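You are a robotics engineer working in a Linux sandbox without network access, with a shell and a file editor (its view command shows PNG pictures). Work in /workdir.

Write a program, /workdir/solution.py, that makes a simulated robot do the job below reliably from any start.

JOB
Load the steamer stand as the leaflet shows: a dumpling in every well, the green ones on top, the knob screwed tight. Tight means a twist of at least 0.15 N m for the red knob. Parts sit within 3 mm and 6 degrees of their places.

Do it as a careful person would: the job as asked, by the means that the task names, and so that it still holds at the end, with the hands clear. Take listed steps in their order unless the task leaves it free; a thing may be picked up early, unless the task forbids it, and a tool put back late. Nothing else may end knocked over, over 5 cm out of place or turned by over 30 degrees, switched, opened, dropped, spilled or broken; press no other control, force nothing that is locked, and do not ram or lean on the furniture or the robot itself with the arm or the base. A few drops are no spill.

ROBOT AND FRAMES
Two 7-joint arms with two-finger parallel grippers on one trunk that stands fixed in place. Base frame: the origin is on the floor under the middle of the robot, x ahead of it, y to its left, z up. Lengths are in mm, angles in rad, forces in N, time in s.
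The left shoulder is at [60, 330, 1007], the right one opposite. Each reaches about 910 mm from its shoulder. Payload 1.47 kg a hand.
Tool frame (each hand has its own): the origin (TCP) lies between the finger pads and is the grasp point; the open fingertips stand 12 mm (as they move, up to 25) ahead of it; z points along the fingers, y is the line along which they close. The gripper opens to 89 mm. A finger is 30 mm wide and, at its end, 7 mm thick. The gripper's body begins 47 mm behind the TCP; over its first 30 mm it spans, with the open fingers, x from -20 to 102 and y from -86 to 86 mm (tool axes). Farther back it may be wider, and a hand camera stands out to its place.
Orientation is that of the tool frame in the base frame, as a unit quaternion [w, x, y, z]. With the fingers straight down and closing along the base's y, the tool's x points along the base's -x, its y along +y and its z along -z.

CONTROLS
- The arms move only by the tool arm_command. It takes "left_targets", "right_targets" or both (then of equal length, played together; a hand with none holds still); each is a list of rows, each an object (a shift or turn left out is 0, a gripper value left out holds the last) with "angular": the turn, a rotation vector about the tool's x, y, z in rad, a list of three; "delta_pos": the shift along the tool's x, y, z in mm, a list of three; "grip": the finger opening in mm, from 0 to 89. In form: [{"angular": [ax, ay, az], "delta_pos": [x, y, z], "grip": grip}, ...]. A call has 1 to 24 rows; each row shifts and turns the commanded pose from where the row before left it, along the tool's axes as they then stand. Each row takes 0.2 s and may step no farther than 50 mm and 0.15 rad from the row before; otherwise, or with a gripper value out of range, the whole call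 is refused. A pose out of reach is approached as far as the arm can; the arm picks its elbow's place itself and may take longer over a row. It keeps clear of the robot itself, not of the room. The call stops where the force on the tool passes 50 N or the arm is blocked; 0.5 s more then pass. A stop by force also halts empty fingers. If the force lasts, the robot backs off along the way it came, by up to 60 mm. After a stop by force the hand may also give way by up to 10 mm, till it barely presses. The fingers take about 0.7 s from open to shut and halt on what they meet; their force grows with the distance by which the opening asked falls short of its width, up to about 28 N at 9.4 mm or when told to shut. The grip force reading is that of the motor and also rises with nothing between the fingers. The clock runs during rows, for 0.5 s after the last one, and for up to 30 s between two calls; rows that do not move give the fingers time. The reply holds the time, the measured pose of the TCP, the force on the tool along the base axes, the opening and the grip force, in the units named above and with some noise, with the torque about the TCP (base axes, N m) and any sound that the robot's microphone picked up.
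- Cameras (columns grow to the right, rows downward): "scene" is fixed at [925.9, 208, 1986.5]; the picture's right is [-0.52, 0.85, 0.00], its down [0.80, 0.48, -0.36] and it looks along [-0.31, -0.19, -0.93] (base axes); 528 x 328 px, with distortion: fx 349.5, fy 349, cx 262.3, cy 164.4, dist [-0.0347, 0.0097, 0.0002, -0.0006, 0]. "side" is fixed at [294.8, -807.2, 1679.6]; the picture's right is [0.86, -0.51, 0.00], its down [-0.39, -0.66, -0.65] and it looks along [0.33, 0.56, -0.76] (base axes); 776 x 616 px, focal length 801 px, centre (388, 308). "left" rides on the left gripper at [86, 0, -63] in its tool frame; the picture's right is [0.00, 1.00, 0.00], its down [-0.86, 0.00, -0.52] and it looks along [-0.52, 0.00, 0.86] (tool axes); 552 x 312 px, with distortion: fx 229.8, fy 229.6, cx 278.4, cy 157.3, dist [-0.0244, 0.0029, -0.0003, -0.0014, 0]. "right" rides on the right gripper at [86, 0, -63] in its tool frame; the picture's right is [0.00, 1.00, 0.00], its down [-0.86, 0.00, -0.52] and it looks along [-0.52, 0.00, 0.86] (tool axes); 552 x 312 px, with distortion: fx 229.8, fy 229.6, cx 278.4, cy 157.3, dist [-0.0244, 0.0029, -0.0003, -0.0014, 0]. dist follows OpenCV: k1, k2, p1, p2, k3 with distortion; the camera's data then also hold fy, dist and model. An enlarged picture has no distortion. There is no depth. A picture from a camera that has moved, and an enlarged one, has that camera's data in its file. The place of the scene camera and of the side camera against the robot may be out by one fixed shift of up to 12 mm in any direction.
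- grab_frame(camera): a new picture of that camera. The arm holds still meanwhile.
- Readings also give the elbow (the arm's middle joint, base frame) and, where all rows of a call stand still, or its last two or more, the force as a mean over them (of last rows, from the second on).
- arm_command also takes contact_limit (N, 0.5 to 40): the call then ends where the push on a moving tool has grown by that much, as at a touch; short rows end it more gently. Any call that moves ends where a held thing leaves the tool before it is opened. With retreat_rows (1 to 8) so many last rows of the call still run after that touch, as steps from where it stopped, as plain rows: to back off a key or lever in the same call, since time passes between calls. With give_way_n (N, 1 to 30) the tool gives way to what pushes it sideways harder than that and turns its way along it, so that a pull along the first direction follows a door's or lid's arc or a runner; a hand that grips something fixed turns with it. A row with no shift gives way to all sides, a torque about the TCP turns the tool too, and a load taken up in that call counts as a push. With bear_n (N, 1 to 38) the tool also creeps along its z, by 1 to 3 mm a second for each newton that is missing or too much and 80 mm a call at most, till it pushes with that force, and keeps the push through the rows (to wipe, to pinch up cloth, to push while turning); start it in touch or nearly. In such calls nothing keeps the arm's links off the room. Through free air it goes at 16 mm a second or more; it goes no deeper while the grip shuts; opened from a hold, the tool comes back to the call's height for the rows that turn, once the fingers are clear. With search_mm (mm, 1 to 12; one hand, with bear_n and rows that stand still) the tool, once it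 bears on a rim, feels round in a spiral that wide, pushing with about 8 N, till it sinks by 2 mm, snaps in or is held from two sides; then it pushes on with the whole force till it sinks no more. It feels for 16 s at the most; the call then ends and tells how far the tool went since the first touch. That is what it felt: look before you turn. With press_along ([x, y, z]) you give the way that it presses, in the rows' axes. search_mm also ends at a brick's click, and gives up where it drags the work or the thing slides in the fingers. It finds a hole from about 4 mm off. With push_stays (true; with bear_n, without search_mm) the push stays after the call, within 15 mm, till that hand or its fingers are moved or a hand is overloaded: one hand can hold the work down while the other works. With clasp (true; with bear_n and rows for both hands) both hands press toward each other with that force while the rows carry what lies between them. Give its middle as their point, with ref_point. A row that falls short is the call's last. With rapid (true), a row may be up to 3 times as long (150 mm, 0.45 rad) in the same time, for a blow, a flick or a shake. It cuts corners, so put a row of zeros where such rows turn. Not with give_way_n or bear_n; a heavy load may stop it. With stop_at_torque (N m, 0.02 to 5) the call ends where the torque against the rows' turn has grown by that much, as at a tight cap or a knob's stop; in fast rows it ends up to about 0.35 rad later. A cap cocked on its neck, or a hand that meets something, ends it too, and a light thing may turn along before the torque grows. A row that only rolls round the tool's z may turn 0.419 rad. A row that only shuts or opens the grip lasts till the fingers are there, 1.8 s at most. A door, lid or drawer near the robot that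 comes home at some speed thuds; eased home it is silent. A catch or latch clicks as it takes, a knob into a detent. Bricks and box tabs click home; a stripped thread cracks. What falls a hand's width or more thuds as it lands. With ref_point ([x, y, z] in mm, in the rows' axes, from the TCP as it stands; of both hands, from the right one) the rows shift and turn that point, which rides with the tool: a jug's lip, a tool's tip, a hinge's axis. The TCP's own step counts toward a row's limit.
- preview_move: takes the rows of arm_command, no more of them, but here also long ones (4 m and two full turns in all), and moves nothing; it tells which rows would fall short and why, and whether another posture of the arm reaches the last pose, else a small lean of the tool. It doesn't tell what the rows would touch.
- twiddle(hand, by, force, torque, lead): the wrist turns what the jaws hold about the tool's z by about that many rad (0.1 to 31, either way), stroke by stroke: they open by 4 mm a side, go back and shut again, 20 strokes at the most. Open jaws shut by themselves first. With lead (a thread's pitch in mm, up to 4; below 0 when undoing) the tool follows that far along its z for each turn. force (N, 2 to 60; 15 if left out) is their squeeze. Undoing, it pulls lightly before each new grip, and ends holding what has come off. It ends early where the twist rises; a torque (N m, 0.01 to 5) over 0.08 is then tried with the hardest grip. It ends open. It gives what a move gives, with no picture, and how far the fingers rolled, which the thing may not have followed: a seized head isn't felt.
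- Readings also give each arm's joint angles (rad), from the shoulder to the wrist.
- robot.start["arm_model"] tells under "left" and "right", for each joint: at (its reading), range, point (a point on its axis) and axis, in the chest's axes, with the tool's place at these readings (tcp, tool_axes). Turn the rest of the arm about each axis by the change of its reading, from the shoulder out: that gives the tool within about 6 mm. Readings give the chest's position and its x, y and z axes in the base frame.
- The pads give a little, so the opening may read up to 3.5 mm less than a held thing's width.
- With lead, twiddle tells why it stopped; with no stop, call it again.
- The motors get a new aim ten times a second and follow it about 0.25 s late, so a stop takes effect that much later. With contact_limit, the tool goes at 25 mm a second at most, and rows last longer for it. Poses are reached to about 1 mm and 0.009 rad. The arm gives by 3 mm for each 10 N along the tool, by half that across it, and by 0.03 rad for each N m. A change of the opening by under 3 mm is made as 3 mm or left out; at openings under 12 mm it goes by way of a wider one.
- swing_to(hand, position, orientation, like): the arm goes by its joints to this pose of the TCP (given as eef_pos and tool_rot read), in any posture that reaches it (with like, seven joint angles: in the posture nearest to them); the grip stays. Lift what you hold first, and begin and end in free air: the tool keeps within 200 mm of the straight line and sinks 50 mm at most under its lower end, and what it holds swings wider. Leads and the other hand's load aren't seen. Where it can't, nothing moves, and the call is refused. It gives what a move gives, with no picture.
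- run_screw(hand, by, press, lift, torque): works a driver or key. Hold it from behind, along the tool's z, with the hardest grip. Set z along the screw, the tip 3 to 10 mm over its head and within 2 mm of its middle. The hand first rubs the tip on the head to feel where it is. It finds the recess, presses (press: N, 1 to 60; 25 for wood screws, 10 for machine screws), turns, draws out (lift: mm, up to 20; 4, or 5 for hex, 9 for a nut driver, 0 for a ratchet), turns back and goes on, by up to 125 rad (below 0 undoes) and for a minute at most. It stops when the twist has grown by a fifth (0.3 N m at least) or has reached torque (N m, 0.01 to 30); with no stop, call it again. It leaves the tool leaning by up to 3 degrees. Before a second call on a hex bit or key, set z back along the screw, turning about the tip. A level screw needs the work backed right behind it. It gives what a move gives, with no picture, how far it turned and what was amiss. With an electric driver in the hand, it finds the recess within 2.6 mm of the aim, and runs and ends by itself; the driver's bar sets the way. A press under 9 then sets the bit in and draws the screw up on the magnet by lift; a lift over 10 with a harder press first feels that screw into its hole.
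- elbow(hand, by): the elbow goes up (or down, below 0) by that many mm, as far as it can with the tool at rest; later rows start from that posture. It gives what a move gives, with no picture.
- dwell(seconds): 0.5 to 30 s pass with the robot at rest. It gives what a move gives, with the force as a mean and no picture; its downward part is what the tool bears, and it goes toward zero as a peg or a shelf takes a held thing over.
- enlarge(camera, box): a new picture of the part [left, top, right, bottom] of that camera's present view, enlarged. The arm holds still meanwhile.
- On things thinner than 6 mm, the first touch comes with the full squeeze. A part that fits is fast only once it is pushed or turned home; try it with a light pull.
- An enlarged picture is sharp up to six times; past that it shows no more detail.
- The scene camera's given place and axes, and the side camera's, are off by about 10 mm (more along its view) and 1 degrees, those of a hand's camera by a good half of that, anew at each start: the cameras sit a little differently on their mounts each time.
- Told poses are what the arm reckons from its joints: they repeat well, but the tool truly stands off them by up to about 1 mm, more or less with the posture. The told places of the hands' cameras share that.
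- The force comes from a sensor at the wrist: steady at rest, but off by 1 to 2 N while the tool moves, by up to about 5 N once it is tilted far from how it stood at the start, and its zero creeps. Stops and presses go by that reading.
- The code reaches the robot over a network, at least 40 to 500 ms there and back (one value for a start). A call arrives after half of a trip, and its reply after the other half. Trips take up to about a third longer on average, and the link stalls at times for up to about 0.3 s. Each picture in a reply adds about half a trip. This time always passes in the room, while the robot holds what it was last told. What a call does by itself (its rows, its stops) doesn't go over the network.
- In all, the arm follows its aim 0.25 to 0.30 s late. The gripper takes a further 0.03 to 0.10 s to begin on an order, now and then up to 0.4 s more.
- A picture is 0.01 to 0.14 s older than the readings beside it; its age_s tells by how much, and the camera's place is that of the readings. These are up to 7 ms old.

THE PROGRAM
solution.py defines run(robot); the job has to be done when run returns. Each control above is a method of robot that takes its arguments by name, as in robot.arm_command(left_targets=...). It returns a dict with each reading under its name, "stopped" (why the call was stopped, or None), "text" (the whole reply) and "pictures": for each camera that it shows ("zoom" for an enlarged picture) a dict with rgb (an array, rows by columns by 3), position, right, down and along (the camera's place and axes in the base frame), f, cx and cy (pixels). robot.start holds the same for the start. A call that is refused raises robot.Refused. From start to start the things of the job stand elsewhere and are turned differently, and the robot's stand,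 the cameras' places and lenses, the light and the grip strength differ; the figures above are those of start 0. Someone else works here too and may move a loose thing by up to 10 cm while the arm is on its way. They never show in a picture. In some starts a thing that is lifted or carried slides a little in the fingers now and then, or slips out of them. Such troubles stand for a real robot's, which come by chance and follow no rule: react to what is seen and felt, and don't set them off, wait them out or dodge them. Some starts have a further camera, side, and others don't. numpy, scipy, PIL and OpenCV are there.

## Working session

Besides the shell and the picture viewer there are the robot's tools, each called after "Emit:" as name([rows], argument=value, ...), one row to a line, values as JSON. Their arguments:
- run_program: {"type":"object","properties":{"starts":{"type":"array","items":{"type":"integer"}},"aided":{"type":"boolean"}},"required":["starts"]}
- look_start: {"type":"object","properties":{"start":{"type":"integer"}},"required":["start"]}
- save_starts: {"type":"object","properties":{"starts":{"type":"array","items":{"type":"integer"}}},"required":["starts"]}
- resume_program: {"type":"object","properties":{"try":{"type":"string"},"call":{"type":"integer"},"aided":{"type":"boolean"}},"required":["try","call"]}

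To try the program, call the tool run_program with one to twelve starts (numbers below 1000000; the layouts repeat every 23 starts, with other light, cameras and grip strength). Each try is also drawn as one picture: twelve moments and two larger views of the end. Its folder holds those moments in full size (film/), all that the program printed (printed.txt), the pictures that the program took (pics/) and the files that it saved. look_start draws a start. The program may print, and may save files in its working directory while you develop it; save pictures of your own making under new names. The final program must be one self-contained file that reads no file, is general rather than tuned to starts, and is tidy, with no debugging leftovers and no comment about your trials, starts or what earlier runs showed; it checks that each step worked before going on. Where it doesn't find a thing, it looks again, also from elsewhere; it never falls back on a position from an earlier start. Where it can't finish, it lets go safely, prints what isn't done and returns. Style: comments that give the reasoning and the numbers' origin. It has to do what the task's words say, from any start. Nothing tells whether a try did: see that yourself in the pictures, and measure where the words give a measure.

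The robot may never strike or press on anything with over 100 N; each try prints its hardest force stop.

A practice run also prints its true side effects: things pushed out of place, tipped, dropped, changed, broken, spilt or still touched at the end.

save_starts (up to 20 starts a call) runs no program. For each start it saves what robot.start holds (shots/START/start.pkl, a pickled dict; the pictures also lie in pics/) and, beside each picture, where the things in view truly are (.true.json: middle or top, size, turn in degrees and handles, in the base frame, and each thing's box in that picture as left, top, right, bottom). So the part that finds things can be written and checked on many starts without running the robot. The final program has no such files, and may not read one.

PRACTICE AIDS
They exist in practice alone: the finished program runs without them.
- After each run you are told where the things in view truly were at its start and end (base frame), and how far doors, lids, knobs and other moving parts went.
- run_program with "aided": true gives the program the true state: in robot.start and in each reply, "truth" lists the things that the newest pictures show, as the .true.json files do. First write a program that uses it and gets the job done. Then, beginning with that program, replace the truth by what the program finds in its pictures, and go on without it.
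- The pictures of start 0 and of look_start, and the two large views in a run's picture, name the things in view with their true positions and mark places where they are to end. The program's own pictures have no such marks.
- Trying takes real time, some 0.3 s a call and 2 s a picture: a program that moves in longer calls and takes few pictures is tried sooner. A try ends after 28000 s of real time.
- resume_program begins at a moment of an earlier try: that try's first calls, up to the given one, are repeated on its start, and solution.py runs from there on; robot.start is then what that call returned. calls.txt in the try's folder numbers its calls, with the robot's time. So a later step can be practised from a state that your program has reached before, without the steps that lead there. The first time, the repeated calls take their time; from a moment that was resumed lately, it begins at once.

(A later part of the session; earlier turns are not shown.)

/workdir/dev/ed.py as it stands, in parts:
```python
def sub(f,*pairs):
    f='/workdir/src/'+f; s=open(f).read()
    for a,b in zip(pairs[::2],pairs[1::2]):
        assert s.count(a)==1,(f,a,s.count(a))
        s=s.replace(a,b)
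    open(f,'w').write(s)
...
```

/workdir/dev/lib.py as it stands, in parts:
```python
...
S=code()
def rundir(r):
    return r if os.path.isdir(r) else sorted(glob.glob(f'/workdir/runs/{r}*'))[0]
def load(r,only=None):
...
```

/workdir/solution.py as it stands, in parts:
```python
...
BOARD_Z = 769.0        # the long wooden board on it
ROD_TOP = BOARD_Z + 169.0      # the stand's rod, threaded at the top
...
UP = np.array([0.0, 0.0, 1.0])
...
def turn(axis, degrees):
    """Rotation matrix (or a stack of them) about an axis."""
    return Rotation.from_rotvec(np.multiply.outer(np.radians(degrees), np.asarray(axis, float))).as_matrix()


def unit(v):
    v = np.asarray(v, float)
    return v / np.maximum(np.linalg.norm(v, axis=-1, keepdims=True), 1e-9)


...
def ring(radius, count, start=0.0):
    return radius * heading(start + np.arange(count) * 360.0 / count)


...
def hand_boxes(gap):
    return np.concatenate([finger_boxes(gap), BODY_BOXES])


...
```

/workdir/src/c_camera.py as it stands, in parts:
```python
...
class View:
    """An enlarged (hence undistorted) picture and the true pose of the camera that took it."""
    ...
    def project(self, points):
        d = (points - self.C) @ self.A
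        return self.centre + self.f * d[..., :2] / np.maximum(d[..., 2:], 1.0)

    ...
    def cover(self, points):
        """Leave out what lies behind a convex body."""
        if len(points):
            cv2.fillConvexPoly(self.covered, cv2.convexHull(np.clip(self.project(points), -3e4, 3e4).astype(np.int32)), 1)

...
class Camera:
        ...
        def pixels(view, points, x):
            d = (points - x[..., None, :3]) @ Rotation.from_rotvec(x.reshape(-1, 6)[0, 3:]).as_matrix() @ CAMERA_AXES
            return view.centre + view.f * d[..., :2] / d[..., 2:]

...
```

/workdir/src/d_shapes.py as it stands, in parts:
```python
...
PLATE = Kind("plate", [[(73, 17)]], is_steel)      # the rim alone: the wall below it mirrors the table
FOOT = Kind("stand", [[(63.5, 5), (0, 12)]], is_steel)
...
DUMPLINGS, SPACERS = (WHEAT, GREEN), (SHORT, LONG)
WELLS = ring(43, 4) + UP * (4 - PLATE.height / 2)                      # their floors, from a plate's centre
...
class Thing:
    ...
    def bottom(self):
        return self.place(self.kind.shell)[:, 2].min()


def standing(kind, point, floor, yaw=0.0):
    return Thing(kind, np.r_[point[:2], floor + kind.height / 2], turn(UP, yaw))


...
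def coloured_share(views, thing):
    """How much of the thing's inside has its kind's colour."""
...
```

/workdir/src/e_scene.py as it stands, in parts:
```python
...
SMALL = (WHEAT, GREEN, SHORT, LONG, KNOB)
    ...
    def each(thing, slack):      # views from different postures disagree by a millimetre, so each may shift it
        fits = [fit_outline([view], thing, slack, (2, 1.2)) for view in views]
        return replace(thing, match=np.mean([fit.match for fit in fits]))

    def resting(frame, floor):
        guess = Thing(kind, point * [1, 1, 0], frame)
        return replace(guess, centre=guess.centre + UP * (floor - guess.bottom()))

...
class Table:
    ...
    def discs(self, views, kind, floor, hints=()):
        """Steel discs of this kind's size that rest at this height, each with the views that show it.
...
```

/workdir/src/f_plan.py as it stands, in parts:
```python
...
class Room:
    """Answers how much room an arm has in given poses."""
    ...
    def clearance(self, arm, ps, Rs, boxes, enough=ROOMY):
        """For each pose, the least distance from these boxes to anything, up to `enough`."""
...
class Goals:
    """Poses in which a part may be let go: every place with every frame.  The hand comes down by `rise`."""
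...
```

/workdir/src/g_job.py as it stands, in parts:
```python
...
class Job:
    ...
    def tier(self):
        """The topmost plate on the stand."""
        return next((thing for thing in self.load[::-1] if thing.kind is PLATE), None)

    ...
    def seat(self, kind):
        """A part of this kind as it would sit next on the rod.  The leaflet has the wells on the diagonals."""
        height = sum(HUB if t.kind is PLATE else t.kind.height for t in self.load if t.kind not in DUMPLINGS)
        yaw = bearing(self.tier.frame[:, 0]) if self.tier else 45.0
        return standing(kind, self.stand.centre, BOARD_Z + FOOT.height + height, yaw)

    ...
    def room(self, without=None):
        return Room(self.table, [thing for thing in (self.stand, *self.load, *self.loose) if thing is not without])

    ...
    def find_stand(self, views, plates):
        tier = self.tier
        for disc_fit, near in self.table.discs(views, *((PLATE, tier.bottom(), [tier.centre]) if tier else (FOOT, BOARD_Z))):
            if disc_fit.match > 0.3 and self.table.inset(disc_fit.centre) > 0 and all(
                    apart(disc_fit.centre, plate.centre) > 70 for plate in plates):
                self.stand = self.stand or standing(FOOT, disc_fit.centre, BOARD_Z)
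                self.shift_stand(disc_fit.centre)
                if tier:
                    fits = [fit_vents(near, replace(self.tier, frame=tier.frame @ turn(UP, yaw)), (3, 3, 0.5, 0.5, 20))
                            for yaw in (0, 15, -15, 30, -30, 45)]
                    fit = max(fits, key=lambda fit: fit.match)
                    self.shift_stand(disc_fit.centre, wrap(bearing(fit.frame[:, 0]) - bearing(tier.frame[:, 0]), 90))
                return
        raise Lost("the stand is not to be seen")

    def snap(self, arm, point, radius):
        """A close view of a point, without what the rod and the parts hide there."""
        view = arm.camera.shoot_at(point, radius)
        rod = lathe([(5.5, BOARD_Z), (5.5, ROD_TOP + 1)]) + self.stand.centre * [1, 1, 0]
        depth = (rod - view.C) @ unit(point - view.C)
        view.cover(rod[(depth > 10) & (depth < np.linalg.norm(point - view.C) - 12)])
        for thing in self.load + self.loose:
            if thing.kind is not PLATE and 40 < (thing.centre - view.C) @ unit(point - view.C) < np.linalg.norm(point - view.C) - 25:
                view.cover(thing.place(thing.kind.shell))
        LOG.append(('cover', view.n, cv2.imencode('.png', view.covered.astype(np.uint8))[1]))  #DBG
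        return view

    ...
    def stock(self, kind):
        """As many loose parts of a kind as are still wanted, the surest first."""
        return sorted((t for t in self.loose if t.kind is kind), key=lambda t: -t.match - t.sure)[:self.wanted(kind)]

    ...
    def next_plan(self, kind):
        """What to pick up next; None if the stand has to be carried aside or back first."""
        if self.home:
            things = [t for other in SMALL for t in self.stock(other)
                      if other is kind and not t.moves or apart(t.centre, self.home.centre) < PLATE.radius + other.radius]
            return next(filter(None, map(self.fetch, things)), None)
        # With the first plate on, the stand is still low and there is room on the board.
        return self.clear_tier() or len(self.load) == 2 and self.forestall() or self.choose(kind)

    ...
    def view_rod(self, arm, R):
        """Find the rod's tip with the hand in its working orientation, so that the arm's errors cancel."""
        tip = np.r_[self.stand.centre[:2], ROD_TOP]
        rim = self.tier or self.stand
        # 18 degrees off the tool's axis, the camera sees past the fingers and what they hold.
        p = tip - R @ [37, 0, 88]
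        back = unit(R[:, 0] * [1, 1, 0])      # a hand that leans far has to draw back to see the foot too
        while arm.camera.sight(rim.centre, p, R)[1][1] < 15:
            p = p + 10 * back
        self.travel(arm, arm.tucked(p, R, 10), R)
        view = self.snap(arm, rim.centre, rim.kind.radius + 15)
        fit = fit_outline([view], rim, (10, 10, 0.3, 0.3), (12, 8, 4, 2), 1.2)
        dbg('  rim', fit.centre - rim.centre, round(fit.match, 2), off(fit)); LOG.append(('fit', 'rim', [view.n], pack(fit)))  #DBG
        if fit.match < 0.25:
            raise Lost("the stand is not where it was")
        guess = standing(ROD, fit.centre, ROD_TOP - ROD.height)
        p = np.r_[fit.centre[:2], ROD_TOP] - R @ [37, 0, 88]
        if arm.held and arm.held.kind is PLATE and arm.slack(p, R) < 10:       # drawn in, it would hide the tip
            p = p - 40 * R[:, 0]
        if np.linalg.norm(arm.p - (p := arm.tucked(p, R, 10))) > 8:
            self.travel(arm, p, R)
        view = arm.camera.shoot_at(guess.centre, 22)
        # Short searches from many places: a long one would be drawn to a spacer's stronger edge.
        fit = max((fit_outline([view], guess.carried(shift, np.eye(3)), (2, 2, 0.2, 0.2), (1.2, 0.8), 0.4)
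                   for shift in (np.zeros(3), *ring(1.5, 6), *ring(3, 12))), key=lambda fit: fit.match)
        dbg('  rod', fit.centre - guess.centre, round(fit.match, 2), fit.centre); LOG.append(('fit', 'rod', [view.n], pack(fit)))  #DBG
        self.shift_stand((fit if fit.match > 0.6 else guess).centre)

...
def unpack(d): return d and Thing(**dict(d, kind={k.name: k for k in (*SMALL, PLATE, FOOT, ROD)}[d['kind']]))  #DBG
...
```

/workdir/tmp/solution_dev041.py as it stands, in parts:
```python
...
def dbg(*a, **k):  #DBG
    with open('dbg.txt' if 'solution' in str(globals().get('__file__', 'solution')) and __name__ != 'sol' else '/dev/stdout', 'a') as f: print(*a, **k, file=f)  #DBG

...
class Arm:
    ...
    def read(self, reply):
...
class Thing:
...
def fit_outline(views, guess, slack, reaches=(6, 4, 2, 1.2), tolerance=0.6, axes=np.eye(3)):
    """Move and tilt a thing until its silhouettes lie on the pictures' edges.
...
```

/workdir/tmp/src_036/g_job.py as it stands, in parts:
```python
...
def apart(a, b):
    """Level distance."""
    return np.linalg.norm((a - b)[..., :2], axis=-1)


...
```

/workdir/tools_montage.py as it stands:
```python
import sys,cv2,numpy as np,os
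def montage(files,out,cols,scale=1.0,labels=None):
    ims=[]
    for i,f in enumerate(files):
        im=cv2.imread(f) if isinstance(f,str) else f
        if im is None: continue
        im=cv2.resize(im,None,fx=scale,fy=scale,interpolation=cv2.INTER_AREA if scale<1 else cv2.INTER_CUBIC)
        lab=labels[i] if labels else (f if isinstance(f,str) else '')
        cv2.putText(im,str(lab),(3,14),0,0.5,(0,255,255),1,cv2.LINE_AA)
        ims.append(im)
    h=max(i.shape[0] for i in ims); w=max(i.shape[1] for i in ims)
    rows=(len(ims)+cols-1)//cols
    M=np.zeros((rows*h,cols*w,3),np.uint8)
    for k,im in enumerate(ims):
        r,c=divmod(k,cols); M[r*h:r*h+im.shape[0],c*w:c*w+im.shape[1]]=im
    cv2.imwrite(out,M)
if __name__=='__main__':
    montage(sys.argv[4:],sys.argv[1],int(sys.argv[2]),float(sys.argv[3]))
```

```bash
cd /workdir && grep -h -B1 "^  rod" runs/03[3-9]*/dbg.txt runs/041*/dbg.txt | grep -v '^--' | paste - - | python3 -c "
import sys,re
rows=[]
for l in sys.stdin:
    m=re.search(r'rim \[(.*?)\] ([\d.]+) (?:<\[(.*?)\].*)?\s+rod \[(.*?)\] ([\d.]+)',l)
    if m: rows.append((float(m[5]),float(m[2]),m[1],m[3],m[4]))
print(len(rows))
for r in sorted(rows)[:25]: print(r)
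print()
for r in sorted(rows,key=lambda r:r[1])[:12]: print(r)
"; cat dev/lib.py; cat dev/fits.py; grep -n "DBG" src/*.py | head -70
```

```text
455
(0.18, 0.82, '1.2  0.37 0.09', '1.   1.04 0.59', '-0.71 -0.17 -0.  ')
(0.21, 0.62, '0.43 1.08 0.05', '0.22 0.75 0.05', '-2.63  1.49  0.  ')
(0.21, 0.68, '-2.43  0.28  0.06', '-0.27  0.04  0.56', ' 0.72  0.78 -0.  ')
(0.22, 0.68, '-1.45  0.91  0.06', '-0.36  1.58  0.06', ' 3.58 -2.75  0.01')
(0.22, 0.8, '1.05 0.98 0.07', '-0.02  1.96  0.57', ' 0.64 -1.25  0.01')
(0.24, 0.69, '-0.82  0.42  0.07', '-0.16  0.45  0.57', ' 0.44 -0.51 -0.  ')
(0.24, 0.71, '-0.72  1.61  0.06', '0.53 1.1  0.06', '-1.29  2.49  0.  ')
(0.24, 0.79, '0.21 1.35 0.08', '-0.6   0.67  0.58', '-1.53  4.01 -0.01')
(0.25, 0.64, '-0.2   0.4   0.04', '-0.67 -0.45  0.54', ' 0.66 -0.08  0.  ')
(0.26, 0.67, '0.19 1.65 0.05', '0.42 1.3  0.05', '-0.78 -0.25 -0.  ')
(0.26, 0.78, '-0.22  1.1   0.09', '1.07 1.19 0.59', '-0.88  2.74 -0.  ')
(0.27, 0.68, '-0.23  1.71  0.06', '-0.14  1.32  0.06', '-2.37  4.01 -0.01')
(0.27, 0.77, '0.93 1.31 0.06', '0.83 1.43 0.56', '-2.92  1.08 -0.  ')
(0.31, 0.78, '-0.93 -0.63  0.08', '0.03 0.46 0.58', ' 0.16 -0.84  0.  ')
(0.34, 0.7, '-2.3   5.48 -0.02', '-0.42  8.12 -2.52', ' 1.18 -0.82 -0.  ')
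(0.35, 0.79, ' 1.11  0.88 -0.03', '0.5  0.62 0.47', '-0.15 -0.12  0.  ')
(0.35, 0.81, '-0.48  1.01  0.07', '-1.08  0.89  0.57', '-1.85  2.51 -0.  ')
(0.37, 0.68, '-0.35  0.67  0.05', '0.31 1.36 0.05', '-0.58 -1.04  0.  ')
(0.37, 0.78, ' 0.51 -0.36  0.07', ' 0.75 -0.95  0.57', '-0.01 -0.29  0.  ')
(0.4, 0.8, '0.19 1.41 0.06', '0.09 1.92 0.56', '-0.12 -0.38  0.  ')
(0.41, 0.73, '-0.81  0.2   0.04', '-1.47 -1.73 -0.46', '-1.18  2.21  0.01')
(0.43, 0.6, '1.03 0.11 0.05', '0.93 0.08 0.55', '-0.13  0.68  0.  ')
(0.43, 0.78, '0.16 0.98 0.08', '0.64 1.45 0.58', '-0.22 -0.09 -0.  ')
(0.44, 0.84, '-0.69 -0.44  0.07', ' 0.01 -0.51 -0.43', '-1.54  0.48  0.01')
(0.45, 0.79, '-0.87  3.66  0.07', '-1.06  1.18  0.07', ' 0.09 -0.34  0.  ')

(0.46, 0.43, ' 8.42 -1.47 -0.  ', ' 9.71 -0.82  0.5 ', '-0.11  1.5  -0.  ')
(0.87, 0.55, '1.46 0.38 0.01', ' 1.54  0.32 -0.49', '-1.59 -0.81  0.  ')
(0.9, 0.55, '1.24 0.75 0.03', ' 2.23 -0.21 -0.47', '-1.02 -0.99  0.01')
(0.55, 0.55, '-0.42  0.69  0.03', '0.18 1.04 0.03', '-3.63  1.79 -0.01')
(0.46, 0.58, '-0.64  1.37  0.07', '0.16 0.63 0.07', '-3.5   1.64 -0.  ')
(0.96, 0.6, '-0.09 -0.6   0.02', ' 1.28 -2.02 -0.48', '-0.17  1.17  0.01')
(0.43, 0.6, '1.03 0.11 0.05', '0.93 0.08 0.55', '-0.13  0.68  0.  ')
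(0.88, 0.62, '0.55 1.   0.03', '0.61 1.24 0.03', '-1.03 -1.35  0.01')
(0.21, 0.62, '0.43 1.08 0.05', '0.22 0.75 0.05', '-2.63  1.49  0.  ')
(0.84, 0.63, '1.45 2.78 0.04', ' 1.78  1.27 -0.46', '-0.89 -0.88  0.  ')
(0.25, 0.64, '-0.2   0.4   0.04', '-0.67 -0.45  0.54', ' 0.66 -0.08  0.  ')
(0.92, 0.65, '-1.12  0.17  0.03', '-0.82 -0.94 -0.47', ' 1.79 -0.09  0.  ')
import sys,glob,json,pickle,types,os
sys.path.insert(0,'/workdir')
from tools_montage import montage
import numpy as np, cv2
def code():
    m=types.ModuleType('sol'); sys.modules['sol']=m
    src=''.join(open(f).read() for f in sorted(glob.glob('/workdir/src/*.py')))
    open('/workdir/tmp/all.py','w').write(src)
    exec(compile(src,'/workdir/tmp/all.py','exec'),m.__dict__); return m
S=code()
def rundir(r):
    return r if os.path.isdir(r) else sorted(glob.glob(f'/workdir/runs/{r}*'))[0]
def load(r,only=None):
    "views of a run"
    d=rundir(r); L=pickle.load(open(d+'/log.pkl','rb')); files=sorted(glob.glob(d+'/pics/*_zoom.png'),key=lambda f:int(os.path.basename(f).split('_')[0])); V=[]
    for n,(e,f) in enumerate(zip([e[1] for e in L if e[0]=='pic'],files)):
        if only is not None and n not in only: V.append(None); continue
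        pic=json.load(open(f[:-3]+'json')); pic['rgb']=cv2.imread(f)[...,::-1].copy()
        cam=types.SimpleNamespace(told_place=e['told'],place=e['place'],axes=e['axes'],tint=e.get('tint',np.array([.3,-.3,4.4])),pad_give=1.5)
        v=S.View(pic,cam,e['gap']); v.meta=e; v.n=n; V.append(v)
    for e in L:
        if e[0]=='cover' and e[1]<len(V) and V[e[1]] is not None: V[e[1]].covered=cv2.imdecode(e[2],0).astype(np.float32)
    return V,L
def bgr(v): return v.picture['rgb'][...,::-1].copy()
def truth(start):
    T={}
    for f in glob.glob(f'/workdir/shots/{start%23}/pics/*.true.json'):
        for t in json.load(open(f))['things']: T[t['name'],tuple(t['centre'])]=t
    return list(T.values())

def draw(im,v,thing,col=(0,255,255),k=1):
    P,uv,n=S.outline(v,thing)
    for p in uv: cv2.circle(im,tuple((((p+.5)*k-.5)*16).round().astype(int)),10,col,-1,cv2.LINE_AA,4)
    a=(v.project(np.array([thing.centre,thing.centre+thing.axis*15]))*k).astype(int); cv2.line(im,tuple(a[0]),tuple(a[1]),col,1,cv2.LINE_AA)
    return im
RUNS=['014_start1','014_start4','014_start8','014_start10','015_start25','015_start28','015_start32','015_start41','015_start42','015_start44']
def survey(r):
    V,L=load('runs/'+r); V=[v for v in V if v.meta['by'].endswith('/run')]
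    for h in('left','right'):
        W=[v for v in V if v.meta['hand']==h]; cam=W[0].camera
        for v in W: v.camera=cam
        S.measure_tint(cam,[v for v in W if v.C[0]>500])
    return V

def states(r): return [e[1] for e in pickle.load(open(rundir(r)+'/log.pkl','rb')) if e[0]=='state']
def job(state):
    j=S.Job(types.SimpleNamespace(start=pickle.load(open('/workdir/shots/0/start.pkl','rb')))); S.restore(j,state); return j
def scans(r):
    "list of (zoom views, wide views) for each survey of a job run"
    L=pickle.load(open(rundir(r)+'/log.pkl','rb')); P=[e[1] for e in L if e[0]=='pic']
    idx=[i for i,e in enumerate(P) if e['by'].split('/')[-1] in('scan','get_bearings')]
    V,_=load(r,set(idx)); out=[]
    for i in idx:
        if not out or i-last>5: out.append(([],[]))
        last=i; out[-1][int(V[i].f<300)].append(V[i])
    for Z,W in out:
        for h in('left','right'):
            A=[v for v in Z+W if v.meta['hand']==h]
            if not A: continue
            for v in A: v.camera=A[-1].camera
            S.measure_tint(A[-1].camera,[v for v in A if v.C[0]>500 and v.f>300])
    return out
KINDS={k.name:k for k in (*S.SMALL,S.PLATE,S.FOOT,S.ROD)}
def mkview(pic,e):
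    cam=types.SimpleNamespace(told_place=e['told'],place=e['place'],axes=e['axes'],tint=e.get('tint'))
    v=S.View(pic,cam,e['gap']); v.meta=e; return v
def crop(v,centre,r=27,size=260,things=(),pts=None):
    "upright crop round a point"
    c=v.project(centre); k=size/(2*r*float(v.scale(centre)))
    M=np.array([[-k,0,size/2+k*c[0]],[0,-k,size/2+k*c[1]]])
    im=cv2.warpAffine(bgr(v),M,(size,size),flags=cv2.INTER_CUBIC)
    for t,col in things:
        for p in S.outline(v,t)[1]: cv2.circle(im,tuple(((M@np.r_[p,1])*16).round().astype(int)),12,col,-1,cv2.LINE_AA,4)
    for P,col in pts or []:
        for p in P: cv2.circle(im,tuple(((M@np.r_[p,1])*16).round().astype(int)),14,col,-1,cv2.LINE_AA,4)
    return im
"usage: fits.py run what [from] [count] : draws logged fits"
from lib import *
r=sys.argv[1]; what=sys.argv[2].split(','); a=int(sys.argv[3]) if len(sys.argv)>3 else 0; n=int(sys.argv[4]) if len(sys.argv)>4 else 12
K={k.name:k for k in (*S.SMALL,S.PLATE,S.FOOT,S.ROD)}
L=pickle.load(open(rundir(r)+'/log.pkl','rb')); F=[e for e in L if e[0]=='fit' and (e[1] in what or 'all' in what)][a:][:n]
V,_=load(r,{i for e in F for i in e[2]}); ims=[]; lab=[]
for e in F:
    t=S.Thing(K[e[3]['kind']],e[3]['centre'],e[3]['frame'])
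    for i in e[2]:
        v=V[i]; im=draw(bgr(v),v,t)
        if t.kind is S.PLATE:
            for p in v.project(t.place(S.VENTS.reshape(-1,3))): cv2.circle(im,tuple((p*16).round().astype(int)),16,(0,0,255),-1,cv2.LINE_AA,4)
        im=cv2.resize(im,(400,228),interpolation=cv2.INTER_AREA)
        ims.append(im); lab.append(f"{i} {e[1]} {e[3]['match']:.2f}")
montage(ims,'tmp/m1.png',4,1,lab)
src/a_basics.py:21:import pickle, time, traceback  #DBG
src/a_basics.py:22:np.set_printoptions(precision=2, suppress=True, linewidth=200)  #DBG
src/a_basics.py:23:LOG = []  #DBG
src/a_basics.py:24:def dbg(*a, **k):  #DBG
src/a_basics.py:25:    with open('dbg.txt' if 'solution' in str(globals().get('__file__', 'solution')) and __name__ != 'sol' else '/dev/stdout', 'a') as f: print(*a, **k, file=f)  #DBG
src/b_arm.py:61:        self.clock = reply["clock"]  #DBG
src/b_arm.py:62:        if reply.get("truth"): LOG.append(('truth', reply["truth"]))  #DBG
src/b_arm.py:118:                dbg('   !!', self.name, str(reply["stopped"])[:110], [l[:150] for l in reply["text"].split('\n') if 'out of reach' in l], self.at, self.force)  #DBG
src/b_arm.py:160:        dbg('   settle', self.at - self.p, end=' ')  #DBG
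src/b_arm.py:165:                dbg(self.at - self.p, end=' ')  #DBG
src/b_arm.py:166:        dbg()  #DBG
src/b_arm.py:231:        dbg('  held', held.centre, 'moved', held.centre - self.held.centre, 'turn', np.degrees(np.cross(self.held.axis, held.axis)), round(fit.match, 2), self.gap, off(fit)); LOG.append(('fit', 'held', [view.n], pack(fit), true(fit)))  #DBG
src/c_camera.py:105:        if reply.get("truth"): LOG.append(('truth', reply["truth"]))  #DBG
src/c_camera.py:107:        view.n = sum(1 for e in LOG if e[0] == 'pic'); LOG.append(('pic', dict(hand=self.arm.name, gap=self.arm.gap, told=self.told_place, place=self.place, axes=self.axes, tint=self.tint, clock=self.arm.clock, joints=self.arm.joints, at=self.arm.at, aim=self.arm.p, by=traceback.extract_stack(limit=4)[0].name + '/' + traceback.extract_stack(limit=3)[0].name + '/' + traceback.extract_stack(limit=2)[0].name)))  #DBG
src/c_camera.py:190:        dbg('calib', self.arm.name, x[:3] - self.told_place, np.degrees(x[3:]), (abs(fit.fun) < 0.8).sum(), len(fit.fun), self.told_place)  #DBG
src/e_scene.py:59:    if len(views) > 1: dbg('     poses', round(upright.match, 2), [(round(float(f.match), 2), round(tilt_of(f.axis)), round(bearing(f.axis)), round(float(f.bottom()), 1)) for f in fits])  #DBG
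src/e_scene.py:181:                        LOG.append(('cand', kind.name, thing.centre, thing.axis, thing.match, share, view.n))  #DBG
src/g_job.py:143:        dbg('survey', self.stand.centre, len(views), [(k.name[:5], [round(float(t.match), 2) for t in self.loose if t.kind is k]) for k in (*SMALL, PLATE)])  #DBG
src/g_job.py:183:        LOG.append(('cover', view.n, cv2.imencode('.png', view.covered.astype(np.uint8))[1]))  #DBG
src/g_job.py:236:                dbg('     lead', round(lead, 2), round(tilt_of(fit.axis)), round(bearing(fit.axis)), round(fit.match, 2))  #DBG
src/g_job.py:244:        dbg('  inspect', thing.kind.name, fit.centre, 'tilt', round(tilt_of(fit.axis)), round(bearing(fit.axis)), 'match', round(fit.match, 2), round(coloured_share(views, fit), 2), off(fit)); LOG.append(('fit', 'inspect', [v.n for v in views], pack(fit), pack(thing), floors, true(fit)))  #DBG
src/g_job.py:416:                dbg('  carry', arm.at, arm.force, arm.gap)  #DBG
src/g_job.py:437:                        dbg('make room', shift, thing.centre)  #DBG
src/g_job.py:463:        dbg('  hover', fit.centre - thing.centre, round(fit.match, 2), off(fit)); LOG.append(('fit', 'hover', [view.n], pack(fit)))  #DBG
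src/g_job.py:479:        dbg('  grip', arm.gap, arm.squeeze, 'err', arm.at - p)  #DBG
src/g_job.py:532:        dbg('  lowered', arm.at - p, arm.force)  #DBG
src/g_job.py:554:            dbg('  vents', height, plate.match)  #DBG
src/g_job.py:561:        dbg('  well', well, (well - goal.centre)[:2], plate.match); LOG.append(('fit', 'well', [view.n], pack(plate)))  #DBG
src/g_job.py:568:        dbg('  placed', fit.centre - goal.centre, round(fit.match, 2), off(fit)); LOG.append(('fit', 'placed', [view.n], pack(fit)))  #DBG
src/g_job.py:586:        dbg('  rim', fit.centre - rim.centre, round(fit.match, 2), off(fit)); LOG.append(('fit', 'rim', [view.n], pack(fit)))  #DBG
src/g_job.py:599:        dbg('  rod', fit.centre - guess.centre, round(fit.match, 2), fit.centre); LOG.append(('fit', 'rod', [view.n], pack(fit)))  #DBG
src/g_job.py:621:            dbg('  slipped at the rod', arm.at - touch)  #DBG
src/g_job.py:625:        dbg('  down', arm.at - p, arm.force)  #DBG
src/g_job.py:652:            dbg('  enter', miss[:2], entered, arm.at - touch, arm.force, push[:2])  #DBG
src/g_job.py:670:            dbg('  seated', fit.centre - seat.centre, round(fit.match, 2), 'tilt', round(tilt_of(fit.axis), 1), 'yaw', round(bearing(fit.frame[:, 0]), 1), off(fit)); LOG.append(('fit', 'seated', [v.n for v in views], pack(fit)))  #DBG
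src/g_job.py:698:            dbg('  twiddle', reply["stopped"], arm.at - starts[best], arm.gap, [l for l in reply["text"].split('\n') if not l.startswith(('left_', 'right_', 'chest'))])  #DBG
src/g_job.py:723:            dbg(len(self.load) + 1, plan.thing.kind.name, plan.arm.name, plan.thing.centre.round(), 'tilt', round(tilt_of(plan.thing.axis)), 'pitch', 'end' if plan.hold.endwise else plan.hold.pitch, np.round(plan.hold.spot, 1), ('final', round(plan.goal.centre[2], 1), round(tilt_of(plan.goal.axis))) if plan.final else ('aside', plan.goal.centre.round(), round(tilt_of(plan.goal.axis))), 'mark', round(plan.mark, 1), 'clock', plan.arm.clock)  #DBG
src/g_job.py:762:        if restore(self): self.stale = False  #DBG
src/g_job.py:763:        if (globals().get('RESUME') or {}).get('shift') is not None: self.home = self.stand; self.carry_stand(self.stand.centre + RESUME['shift'])  #DBG
src/g_job.py:771:                dump(self)  #DBG
src/g_job.py:776:                dbg(f"!!! Step {step + 1}: {trouble}.")  #DBG
src/g_job.py:800:def pack(t): return t and dict(t.__dict__, kind=t.kind.name)  #DBG
src/g_job.py:801:def unpack(d): return d and Thing(**dict(d, kind={k.name: k for k in (*SMALL, PLATE, FOOT, ROD)}[d['kind']]))  #DBG
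src/g_job.py:802:def dump(j): LOG.append(('state', dict(table=j.table.__dict__, loose=[pack(t) for t in j.loose], load=[pack(t) for t in j.load], stand=pack(j.stand), clock=max(a.clock for a in j.arms), arms=[({k: v for k, v in a.__dict__.items() if k not in ('robot', 'camera', 'held', 'jaws')}, {k: v for k, v in a.camera.__dict__.items() if k not in ('arm', 'lens')}, {k: v for k, v in a.camera.lens.items() if k != 'rgb'}, pack(a.held)) for a in j.arms])))  #DBG
src/g_job.py:803:def restore(j, d=None):  #DBG
src/g_job.py:804:    d = d or globals().get('RESUME')  #DBG
src/g_job.py:805:    if not d: return False  #DBG
src/g_job.py:806:    j.table.__dict__.update(d['table']); j.loose, j.load, j.stand = [unpack(t) for t in d['loose']], [unpack(t) for t in d['load']], unpack(d['stand'])  #DBG
src/g_job.py:807:    for a, (A, C, lens, held) in zip(j.arms, d['arms']): a.__dict__.update(A); a.camera.__dict__.update(C); a.camera.lens = lens; a.held = unpack(held)  #DBG
src/g_job.py:808:    return True  #DBG
src/g_job.py:809:def true(t):  #DBG
src/g_job.py:810:    T = next((e[1] for e in LOG[:-5:-1] if e[0] == 'truth'), None)  #DBG
src/g_job.py:811:    if not T: return None  #DBG
src/g_job.py:812:    b = min(T, key=lambda b: np.linalg.norm((t.centre - b['centre'])[:2]) + .3 * abs(t.centre[2] - b['centre'][2]) + 50 * (b['name'].split()[-1] != t.kind.name.split()[-1]))  #DBG
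src/g_job.py:813:    return b if np.linalg.norm((t.centre - b['centre'])[:2]) < 25 else None  #DBG
src/g_job.py:814:def off(t):  #DBG
src/g_job.py:815:    b = true(t)  #DBG
src/g_job.py:816:    return f"<{t.centre - b['centre']} {b['tilt']} {b['yaw']}>" if b else ''  #DBG
src/g_job.py:818:    if robot.start['clock'] > 0:  #DBG
src/g_job.py:819:        globals()['RESUME'] = pickle.load(open('/workdir/tmp/state.pkl', 'rb')); robot.start = pickle.load(open('/workdir/shots/0/start.pkl', 'rb'))  #DBG
src/g_job.py:829:def run(robot, inner=run):  #DBG
src/g_job.py:830:    t0 = time.time()  #DBG
src/g_job.py:831:    try: inner(robot)  #DBG
src/g_job.py:832:    except Exception: traceback.print_exc(file=__import__('sys').stdout)  #DBG
src/g_job.py:833:    pickle.dump(LOG, open('log.pkl', 'wb')); print('real', round(time.time() - t0))  #DBG
```

```bash
cd /workdir && cat > dev/z1.py <<'E'
from lib import *
import sys
for r in sys.argv[1:]:
    L=pickle.load(open(rundir(r)+'/log.pkl','rb')); F=[e for e in L if e[0]=='fit' and e[1]=='rim']
    V,_=load(r,{e[2][0] for e in F})
    import re
    D=[np.array(m.split(),float) for m in re.findall(r'  rim \[(.*?)\]',open(rundir(r)+'/dbg.txt').read())]
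    for e,d in zip(F,D):
        t=S.unpack(e[3]); rim=S.Thing(t.kind,t.centre-d,np.eye(3)); v=V[e[2][0]]
        out=[S.fit_outline([v],rim,(10,10,.3,.3),re_,1.2) for re_ in ((12,8,4,2),(4,2))]
        print(r,t.kind.name,[( (f.centre-rim.centre)[:2].round(2),round(f.match,2)) for f in out])
E
python3 dev/z1.py 041_start157 041_start150 041_start148; python3 dev/fits.py 041_start157 rim,rod 4 8
```

```text
041_start157 stand [(array([0.29, 1.19]), np.float64(1.0)), (array([0.29, 1.19]), np.float64(1.0))]
041_start157 stand [(array([0.67, 0.43]), np.float64(0.98)), (array([0.67, 0.43]), np.float64(0.98))]
041_start157 plate [(array([ 0.07, -0.14]), np.float64(0.98)), (array([ 0.05, -0.14]), np.float64(0.99))]
041_start157 plate [(array([ 8.43, -1.65]), np.float64(0.43)), (array([-1.28, -1.58]), np.float64(1.0))]
041_start157 plate [(array([-10.87,  -0.2 ]), np.float64(0.85)), (array([-0.96, -0.11]), np.float64(0.36))]
041_start157 plate [(array([-0.1 ,  0.15]), np.float64(1.0)), (array([-0.1 ,  0.15]), np.float64(1.0))]
041_start157 plate [(array([0.5 , 0.24]), np.float64(0.82)), (array([0.5 , 0.23]), np.float64(0.82))]
041_start157 plate [(array([-0.4 ,  0.85]), np.float64(0.99)), (array([-0.4 ,  0.85]), np.float64(0.99))]
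041_start157 plate [(array([ 0.12, -1.55]), np.float64(0.99)), (array([ 0.11, -1.55]), np.float64(0.99))]
041_start150 stand [(array([-0.68, -0.26]), np.float64(1.0)), (array([-0.67, -0.27]), np.float64(1.0))]
041_start150 stand [(array([-0.05,  1.  ]), np.float64(0.97)), (array([-0.05,  0.99]), np.float64(0.97))]
041_start150 plate [(array([-0.02, -0.06]), np.float64(0.98)), (array([-0.01, -0.05]), np.float64(0.98))]
041_start150 plate [(array([-0.41,  0.62]), np.float64(1.0)), (array([-0.41,  0.62]), np.float64(1.0))]
041_start150 plate [(array([-0.46,  0.55]), np.float64(0.99)), (array([-0.46,  0.55]), np.float64(0.99))]
041_start150 plate [(array([ 0.27, -1.05]), np.float64(0.87)), (array([ 0.28, -1.04]), np.float64(0.87))]
041_start150 plate [(array([-0.1 ,  0.05]), np.float64(0.97)), (array([-0.1 ,  0.05]), np.float64(0.97))]
041_start150 plate [(array([-0.28,  0.6 ]), np.float64(0.99)), (array([-0.28,  0.59]), np.float64(0.99))]
041_start148 stand [(array([0.91, 2.31]), np.float64(1.0)), (array([0.91, 2.3 ]), np.float64(1.0))]
041_start148 stand [(array([-0.59,  0.35]), np.float64(0.98)), (array([-0.6 ,  0.35]), np.float64(0.98))]
041_start148 plate [(array([ 0.57, -0.19]), np.float64(0.96)), (array([ 0.56, -0.19]), np.float64(0.96))]
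041_start148 plate [(array([1.11, 0.88]), np.float64(0.78)), (array([1.11, 0.88]), np.float64(0.79))]
041_start148 plate [(array([-0.41, -0.78]), np.float64(0.97)), (array([-0.41, -0.79]), np.float64(0.97))]
041_start148 plate [(array([-0.09,  1.46]), np.float64(0.69)), (array([-0.09,  1.46]), np.float64(0.69))]
041_start148 plate [(array([-0.76, -0.77]), np.float64(0.97)), (array([-0.76, -0.77]), np.float64(0.97))]
041_start148 plate [(array([-0.05,  1.61]), np.float64(0.99)), (array([-0.05,  1.61]), np.float64(0.99))]
```

View /workdir/tmp/m1.png

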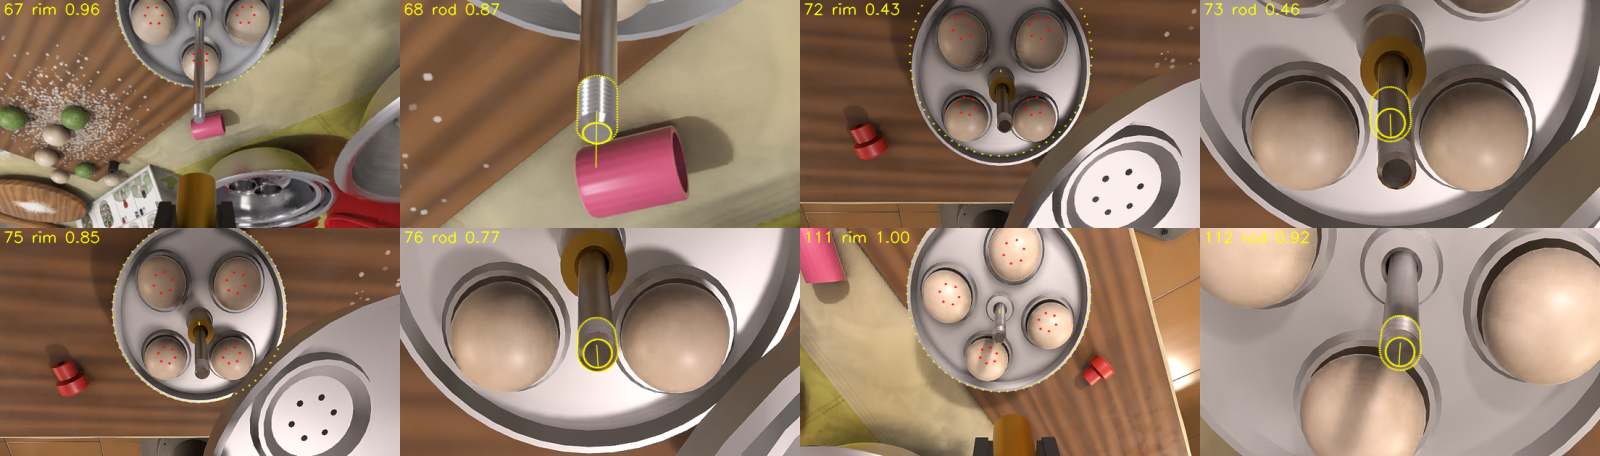

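```bash
cd /workdir && python3 - <<'E'
import sys; sys.path.insert(0,'dev')
from ed import *
sub('g_job.py','''        fit = fit_outline([view], rim, (10, 10, 0.3, 0.3), (12, 8, 4, 2), 1.2)
''','''        # A wide search finds a stand that has been pushed along, but may be drawn to its shadow.
        fit = max((fit_outline([view], rim, (10, 10, 0.3, 0.3), reaches, 1.2) for reaches in [(12, 8, 4, 2), (4, 2)]),
                  key=lambda fit: fit.match)
''')
E
grep -n -v "#DBG" src/*.py | awk -F: '{l=$0; sub(/^[^:]*:[^:]*:/,"",l); if (length(l)>120) print $1":"$2":"l}'; cat dev/ed.py; sed -n 100,110p src/c_camera.py | cut -c1-150; sed -n 228,234p src/b_arm.py | cut -c1-150
```

```text
src/c_camera.py:53:            cv2.fillConvexPoly(self.covered, cv2.convexHull(np.clip(self.project(points), -3e4, 3e4).astype(np.int32)), 1)
src/c_camera.py:186:            fit = least_squares(lambda x: np.concatenate([((pixels(v, P, x) - uv) * n).sum(1) for v, P, uv, n in found]),
src/d_shapes.py:39:    steps = [np.linspace(a, b, math.ceil(math.dist(a, b) / spacing), endpoint=False) for a, b in zip(profile, profile[1:])]
src/d_shapes.py:72:                              *(well + UP * PLATE.height / 2 + ring(21, 22) + UP * 4 for well in WELLS)]) - UP * PLATE.height / 2
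src/d_shapes.py:102:        return replace(self, centre=self.centre + x[:3], frame=Rotation.from_rotvec(x[3:]).as_matrix() @ self.frame, match=match)
src/d_shapes.py:131:        row = np.c_[hull[i] + steps[i] * ((t - along[i]) / np.diff(along)[i])[:, None], unit(steps[i][:, [4, 3]] * [1, -1])]
src/d_shapes.py:253:    return fit if coloured_share([view], fit) > 0.3 or fit.kind in SPACERS and fit.match > 0.6 else replace(fit, match=0.0)
src/e_scene.py:46:    upright = max((each(fit_outline(views, resting(np.eye(3), floor), (10, 10, 0.1, 0.1), (9, 6, 4, 2)), (1, 1, 0.3, 0.1))
src/e_scene.py:135:            template = (np.clip(inside / 2, -1, 1) * (abs(inside) < 25) + 0.1 * (inside > 25)) * (across > -self.HALF[0])
src/e_scene.py:136:            _, score, _, (column, row) = cv2.minMaxLoc(cv2.filter2D(evidence, -1, template, borderType=cv2.BORDER_CONSTANT))
src/e_scene.py:194:        the cup and the rolling board are low, the bowls behind them 115 mm high, the leaflet leans back by 30 degrees."""
src/f_plan.py:130:                room[fit] = np.minimum(room[fit], self.clearance(arm, (ps - back * ways)[fit], Rs[fit], hand_boxes(gap)))
src/g_job.py:161:        for disc_fit, near in self.table.discs(views, *((PLATE, tier.bottom(), [tier.centre]) if tier else (FOOT, BOARD_Z))):
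src/g_job.py:181:            if thing.kind is not PLATE and 40 < (thing.centre - view.C) @ unit(point - view.C) < np.linalg.norm(point - view.C) - 25:
src/g_job.py:203:                    marks += 0.3 * self.rng.random(len(ps)) - rank - distance / 100 - apart(arm.shoulder, thing.centre) / 300
src/g_job.py:222:        return self.tier is not None and apart(thing.centre, self.tier.centre) < PLATE.radius and thing.centre[2] > self.tier.centre[2]
src/g_job.py:273:            frames = [(lean @ frame, drop, cost) for lean, drop, cost in poses for frame in turn(UP, np.arange(0, 360, 10))]
src/g_job.py:281:        return Goals([(seat.centre + UP * drop, drop / 10) for drop in drops], frames, ROD_TOP + 15 - seat.bottom(), True)
src/g_job.py:289:        free = np.min([apart(points, t.centre[:2]) - t.kind.radius - 12 * (t.kind is FOOT) for t in others], 0) - kind.radius
src/g_job.py:362:        tower = Room(self.table, [self.stand] + [standing(PLATE, self.stand.centre, z) for z in np.arange(800, ROD_TOP - 17, 23)])
src/g_job.py:374:                      if other is kind and not t.moves or apart(t.centre, self.home.centre) < PLATE.radius + other.radius]
src/g_job.py:408:            # Just off the board.  A full stand is a little over the 14 N payload, so it slides on the rest of its weight.
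src/g_job.py:414:            for q in np.linspace(p, end, math.ceil(apart(p, end) / 15) + 1):      # dragged by its tip, it would fall over
def sub(f,*pairs):
    f='/workdir/src/'+f; s=open(f).read()
    for a,b in zip(pairs[::2],pairs[1::2]):
        assert s.count(a)==1,(f,a,s.count(a))
        s=s.replace(a,b)
    open(f,'w').write(s)
def cut(f,a,b,new):
    "replace from the start of a up to the start of b"
    f='/workdir/src/'+f; s=open(f).read(); assert s.count(a)==1,(a,s.count(a)); i=s.index(a); k=s.index(b,i+1) if b else len(s)
    open(f,'w').write(s[:i]+new+s[k:])

    def shoot(self, box):
        box = np.clip(np.round(box), 0, [self.WIDTH, self.HEIGHT] * 2).astype(int).tolist()
        reply = self.arm.robot.enlarge(camera=self.arm.name, box=box)
        picture = reply["pictures"]["zoom"]
        if reply.get("truth"): LOG.append(('truth', reply["truth"]))  #DBG
        view = View(picture, self, self.arm.gap)
        view.n = sum(1 for e in LOG if e[0] == 'pic'); LOG.append(('pic', dict(hand=self.arm.name, gap=self.arm.gap, told=self.told_place, place=self.
        return view

    def sight(self, point, p, R):
            fit.frame = swing(unit(fit.axis))
            found = fit.match > 0.4
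        held = fit.seen_from(self.at, self.at_R)
        dbg('  held', held.centre, 'moved', held.centre - self.held.centre, 'turn', np.degrees(np.cross(self.held.axis, held.axis)), round(fit.match, 
        return held if found else None

    def grips(self):
```

```bash
cd /workdir && cp -r src tmp/src_before_tidy && python3 - <<'E'
import sys; sys.path.insert(0,'dev')
from ed import *
sub('c_camera.py',
'''            cv2.fillConvexPoly(self.covered, cv2.convexHull(np.clip(self.project(points), -3e4, 3e4).astype(np.int32)), 1)
''','''            hull = cv2.convexHull(np.clip(self.project(points), -3e4, 3e4).astype(np.int32))
            cv2.fillConvexPoly(self.covered, hull, 1)
''',
'''            fit = least_squares(lambda x: np.concatenate([((pixels(v, P, x) - uv) * n).sum(1) for v, P, uv, n in found]),
                                x, loss="soft_l1", f_scale=0.3, x_scale=[1, 1, 1, 0.01, 0.01, 0.01])
''','''            fit = least_squares(
                lambda x: np.concatenate([((pixels(v, P, x) - uv) * n).sum(1) for v, P, uv, n in found]),
                x, loss="soft_l1", f_scale=0.3, x_scale=[1, 1, 1, 0.01, 0.01, 0.01])
''',
'''        picture = reply["pictures"]["zoom"]
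''','',
'''        view = View(picture, self, self.arm.gap)
''','''        view = View(reply["pictures"]["zoom"], self, self.arm.gap)  #DBG
''',
'''        return view

    def sight''','''        return view  #DBG
        return View(reply["pictures"]["zoom"], self, self.arm.gap)

    def sight''')
sub('d_shapes.py',
'''    steps = [np.linspace(a, b, math.ceil(math.dist(a, b) / spacing), endpoint=False) for a, b in zip(profile, profile[1:])]
''','''    steps = [np.linspace(a, b, math.ceil(math.dist(a, b) / spacing), endpoint=False)
             for a, b in zip(profile, profile[1:])]
''',
'''                              *(well + UP * PLATE.height / 2 + ring(21, 22) + UP * 4 for well in WELLS)]) - UP * PLATE.height / 2
''','''                              *(well + UP * PLATE.height / 2 + ring(21, 22) + UP * 4 for well in WELLS)])
PLATE.shell -= UP * PLATE.height / 2
''',
'''        return replace(self, centre=self.centre + x[:3], frame=Rotation.from_rotvec(x[3:]).as_matrix() @ self.frame, match=match)
''','''        frame = Rotation.from_rotvec(x[3:]).as_matrix() @ self.frame
        return replace(self, centre=self.centre + x[:3], frame=frame, match=match)
''',
'''        row = np.c_[hull[i] + steps[i] * ((t - along[i]) / np.diff(along)[i])[:, None], unit(steps[i][:, [4, 3]] * [1, -1])]
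''','''        row = np.c_[hull[i] + steps[i] * ((t - along[i]) / np.diff(along)[i])[:, None],
                    unit(steps[i][:, [4, 3]] * [1, -1])]
''',
'''    return fit if coloured_share([view], fit) > 0.3 or fit.kind in SPACERS and fit.match > 0.6 else replace(fit, match=0.0)
''','''    borne_out = coloured_share([view], fit) > 0.3 or fit.kind in SPACERS and fit.match > 0.6
    return fit if borne_out else replace(fit, match=0.0)
''')
sub('e_scene.py',
'''    upright = max((each(fit_outline(views, resting(np.eye(3), floor), (10, 10, 0.1, 0.1), (9, 6, 4, 2)), (1, 1, 0.3, 0.1))
                   for floor in floors), key=lambda fit: fit.match)
''','''    fits = [fit_outline(views, resting(np.eye(3), floor), (10, 10, 0.1, 0.1), (9, 6, 4, 2)) for floor in floors]
    upright = max((each(fit, (1, 1, 0.3, 0.1)) for fit in fits), key=lambda fit: fit.match)
''',
'''            template = (np.clip(inside / 2, -1, 1) * (abs(inside) < 25) + 0.1 * (inside > 25)) * (across > -self.HALF[0])
            _, score, _, (column, row) = cv2.minMaxLoc(cv2.filter2D(evidence, -1, template, borderType=cv2.BORDER_CONSTANT))
''','''            template = np.clip(inside / 2, -1, 1) * (abs(inside) < 25) + 0.1 * (inside > 25)
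            scores = cv2.filter2D(evidence, -1, template * (across > -self.HALF[0]), borderType=cv2.BORDER_CONSTANT)
            _, score, _, (column, row) = cv2.minMaxLoc(scores)
''',
'''        the cup and the rolling board are low, the bowls behind them 115 mm high, the leaflet leans back by 30 degrees."""
''','''        the cup and the rolling board are low, the bowls behind them 115 mm high, and the leaflet leans back
        by 30 degrees."""
''')
sub('f_plan.py',
'''                room[fit] = np.minimum(room[fit], self.clearance(arm, (ps - back * ways)[fit], Rs[fit], hand_boxes(gap)))
''','''                clearance = self.clearance(arm, (ps - back * ways)[fit], Rs[fit], hand_boxes(gap))
                room[fit] = np.minimum(room[fit], clearance)
''')
sub('g_job.py',
'''        for disc_fit, near in self.table.discs(views, *((PLATE, tier.bottom(), [tier.centre]) if tier else (FOOT, BOARD_Z))):
''','''        sought = (PLATE, tier.bottom(), [tier.centre]) if tier else (FOOT, BOARD_Z)
        for disc_fit, near in self.table.discs(views, *sought):
''',
'''        depth = (rod - view.C) @ unit(point - view.C)
        view.cover(rod[(depth > 10) & (depth < np.linalg.norm(point - view.C) - 12)])
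''','''        sight, distance = unit(point - view.C), np.linalg.norm(point - view.C)
        depth = (rod - view.C) @ sight
        view.cover(rod[(depth > 10) & (depth < distance - 12)])
''',
'''40 < (thing.centre - view.C) @ unit(point - view.C) < np.linalg.norm(point - view.C) - 25:''',
'''40 < (thing.centre - view.C) @ sight < distance - 25:''',
'''                    marks += 0.3 * self.rng.random(len(ps)) - rank - distance / 100 - apart(arm.shoulder, thing.centre) / 300
''','''                    cost = rank + distance / 100 + apart(arm.shoulder, thing.centre) / 300
                    marks += 0.3 * self.rng.random(len(ps)) - cost
''',
'''        return self.tier is not None and apart(thing.centre, self.tier.centre) < PLATE.radius and thing.centre[2] > self.tier.centre[2]
''','''        tier = self.tier
        return tier is not None and apart(thing.centre, tier.centre) < PLATE.radius and thing.centre[2] > tier.centre[2]
''',
'''            frames = [(lean @ frame, drop, cost) for lean, drop, cost in poses for frame in turn(UP, np.arange(0, 360, 10))]
''','''            frames = [(lean @ frame, drop, cost)
                      for lean, drop, cost in poses for frame in turn(UP, np.arange(0, 360, 10))]
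''',
'''        return Goals([(seat.centre + UP * drop, drop / 10) for drop in drops], frames, ROD_TOP + 15 - seat.bottom(), True)
''','''        places = [(seat.centre + UP * drop, drop / 10) for drop in drops]
        return Goals(places, frames, ROD_TOP + 15 - seat.bottom(), True)
''',
'''        free = np.min([apart(points, t.centre[:2]) - t.kind.radius - 12 * (t.kind is FOOT) for t in others], 0) - kind.radius
''','''        free = np.min([apart(points, t.centre[:2]) - t.kind.radius - kind.radius - 12 * (t.kind is FOOT)
                       for t in others], 0)
''',
'''        tower = Room(self.table, [self.stand] + [standing(PLATE, self.stand.centre, z) for z in np.arange(800, ROD_TOP - 17, 23)])
''','''        plates = [standing(PLATE, self.stand.centre, z) for z in np.arange(BOARD_Z + 31, ROD_TOP - PLATE.height, 23)]
        tower = Room(self.table, [self.stand, *plates])
''',
'''            things = [t for other in SMALL for t in self.stock(other)
                      if other is kind and not t.moves or apart(t.centre, self.home.centre) < PLATE.radius + other.radius]
''','''            things = [t for other in SMALL for t in self.stock(other) if other is kind and not t.moves
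                      or apart(t.centre, self.home.centre) < PLATE.radius + other.radius]
''',
'''            # Just off the board.  A full stand is a little over the 14 N payload, so it slides on the rest of its weight.
''','''            # Dragged by its tip it would fall over, so it is lifted just off the board.  A full stand is a little
            # over the 14 N payload, and slides on the rest of its weight.
''',
'''/ 15) + 1):      # dragged by its tip, it would fall over
''','''/ 15) + 1):
''')
E
python3 dev/build.py final && awk 'length > 120' solution.py; python3 - <<'E'
import ast,re,collections
s=open('/workdir/solution.py').read(); t=ast.parse(s)
words=collections.Counter(re.findall(r'[A-Za-z_]\w*',s))
for n in ast.walk(t):
    if isinstance(n,(ast.FunctionDef,ast.ClassDef)) and words[n.name]<2: print('unused def',n.name)
    if isinstance(n,(ast.Import,ast.ImportFrom)):
        for a in n.names:
            if words[a.asname or a.name]<2: print('unused import',a.name)
loads={n.id for n in ast.walk(t) if isinstance(n,ast.Name) and isinstance(n.ctx,ast.Load)}
attrs={n.attr for n in ast.walk(t) if isinstance(n,ast.Attribute) and isinstance(n.ctx,ast.Load)}
for n in ast.walk(t):
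    if isinstance(n,ast.Attribute) and isinstance(n.ctx,ast.Store) and n.attr not in attrs: print('attr never read',n.attr,n.lineno)
    if isinstance(n,ast.Name) and isinstance(n.ctx,ast.Store) and n.id not in loads|attrs and n.id!='_': print('name never read',n.id,n.lineno)
for f in ast.walk(t):
    if isinstance(f,ast.FunctionDef):
        L={n.id for n in ast.walk(f) if isinstance(n,ast.Name) and isinstance(n.ctx,ast.Load)}
        for n in ast.walk(f):
            if isinstance(n,ast.Name) and isinstance(n.ctx,ast.Store) and n.id not in L and n.id!='_': print('local unused',f.name,n.id,n.lineno)
            if isinstance(n,ast.arg) and n.arg not in L and n.arg!='self': print('arg unused',f.name,n.arg)
E
grep -n "\.elbow\|\.torque" solution.py
```

```text
2163 lines
unused def run
unused def __post_init__
attr never read torque 176
arg unused is_green l
arg unused is_brass l
arg unused is_red l
arg unused is_cloth l
arg unused is_wood l
local unused find_furniture count 1082
176:        self.force, self.torque = np.array(get("wrist_force"), float), np.array(get("ft_torque"), float)
178:        self.joints, self.elbow = np.array(get("joint angles")), np.array(get("elbow"))
300:            self.read(self.robot.elbow(hand=self.name, by=150))
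```

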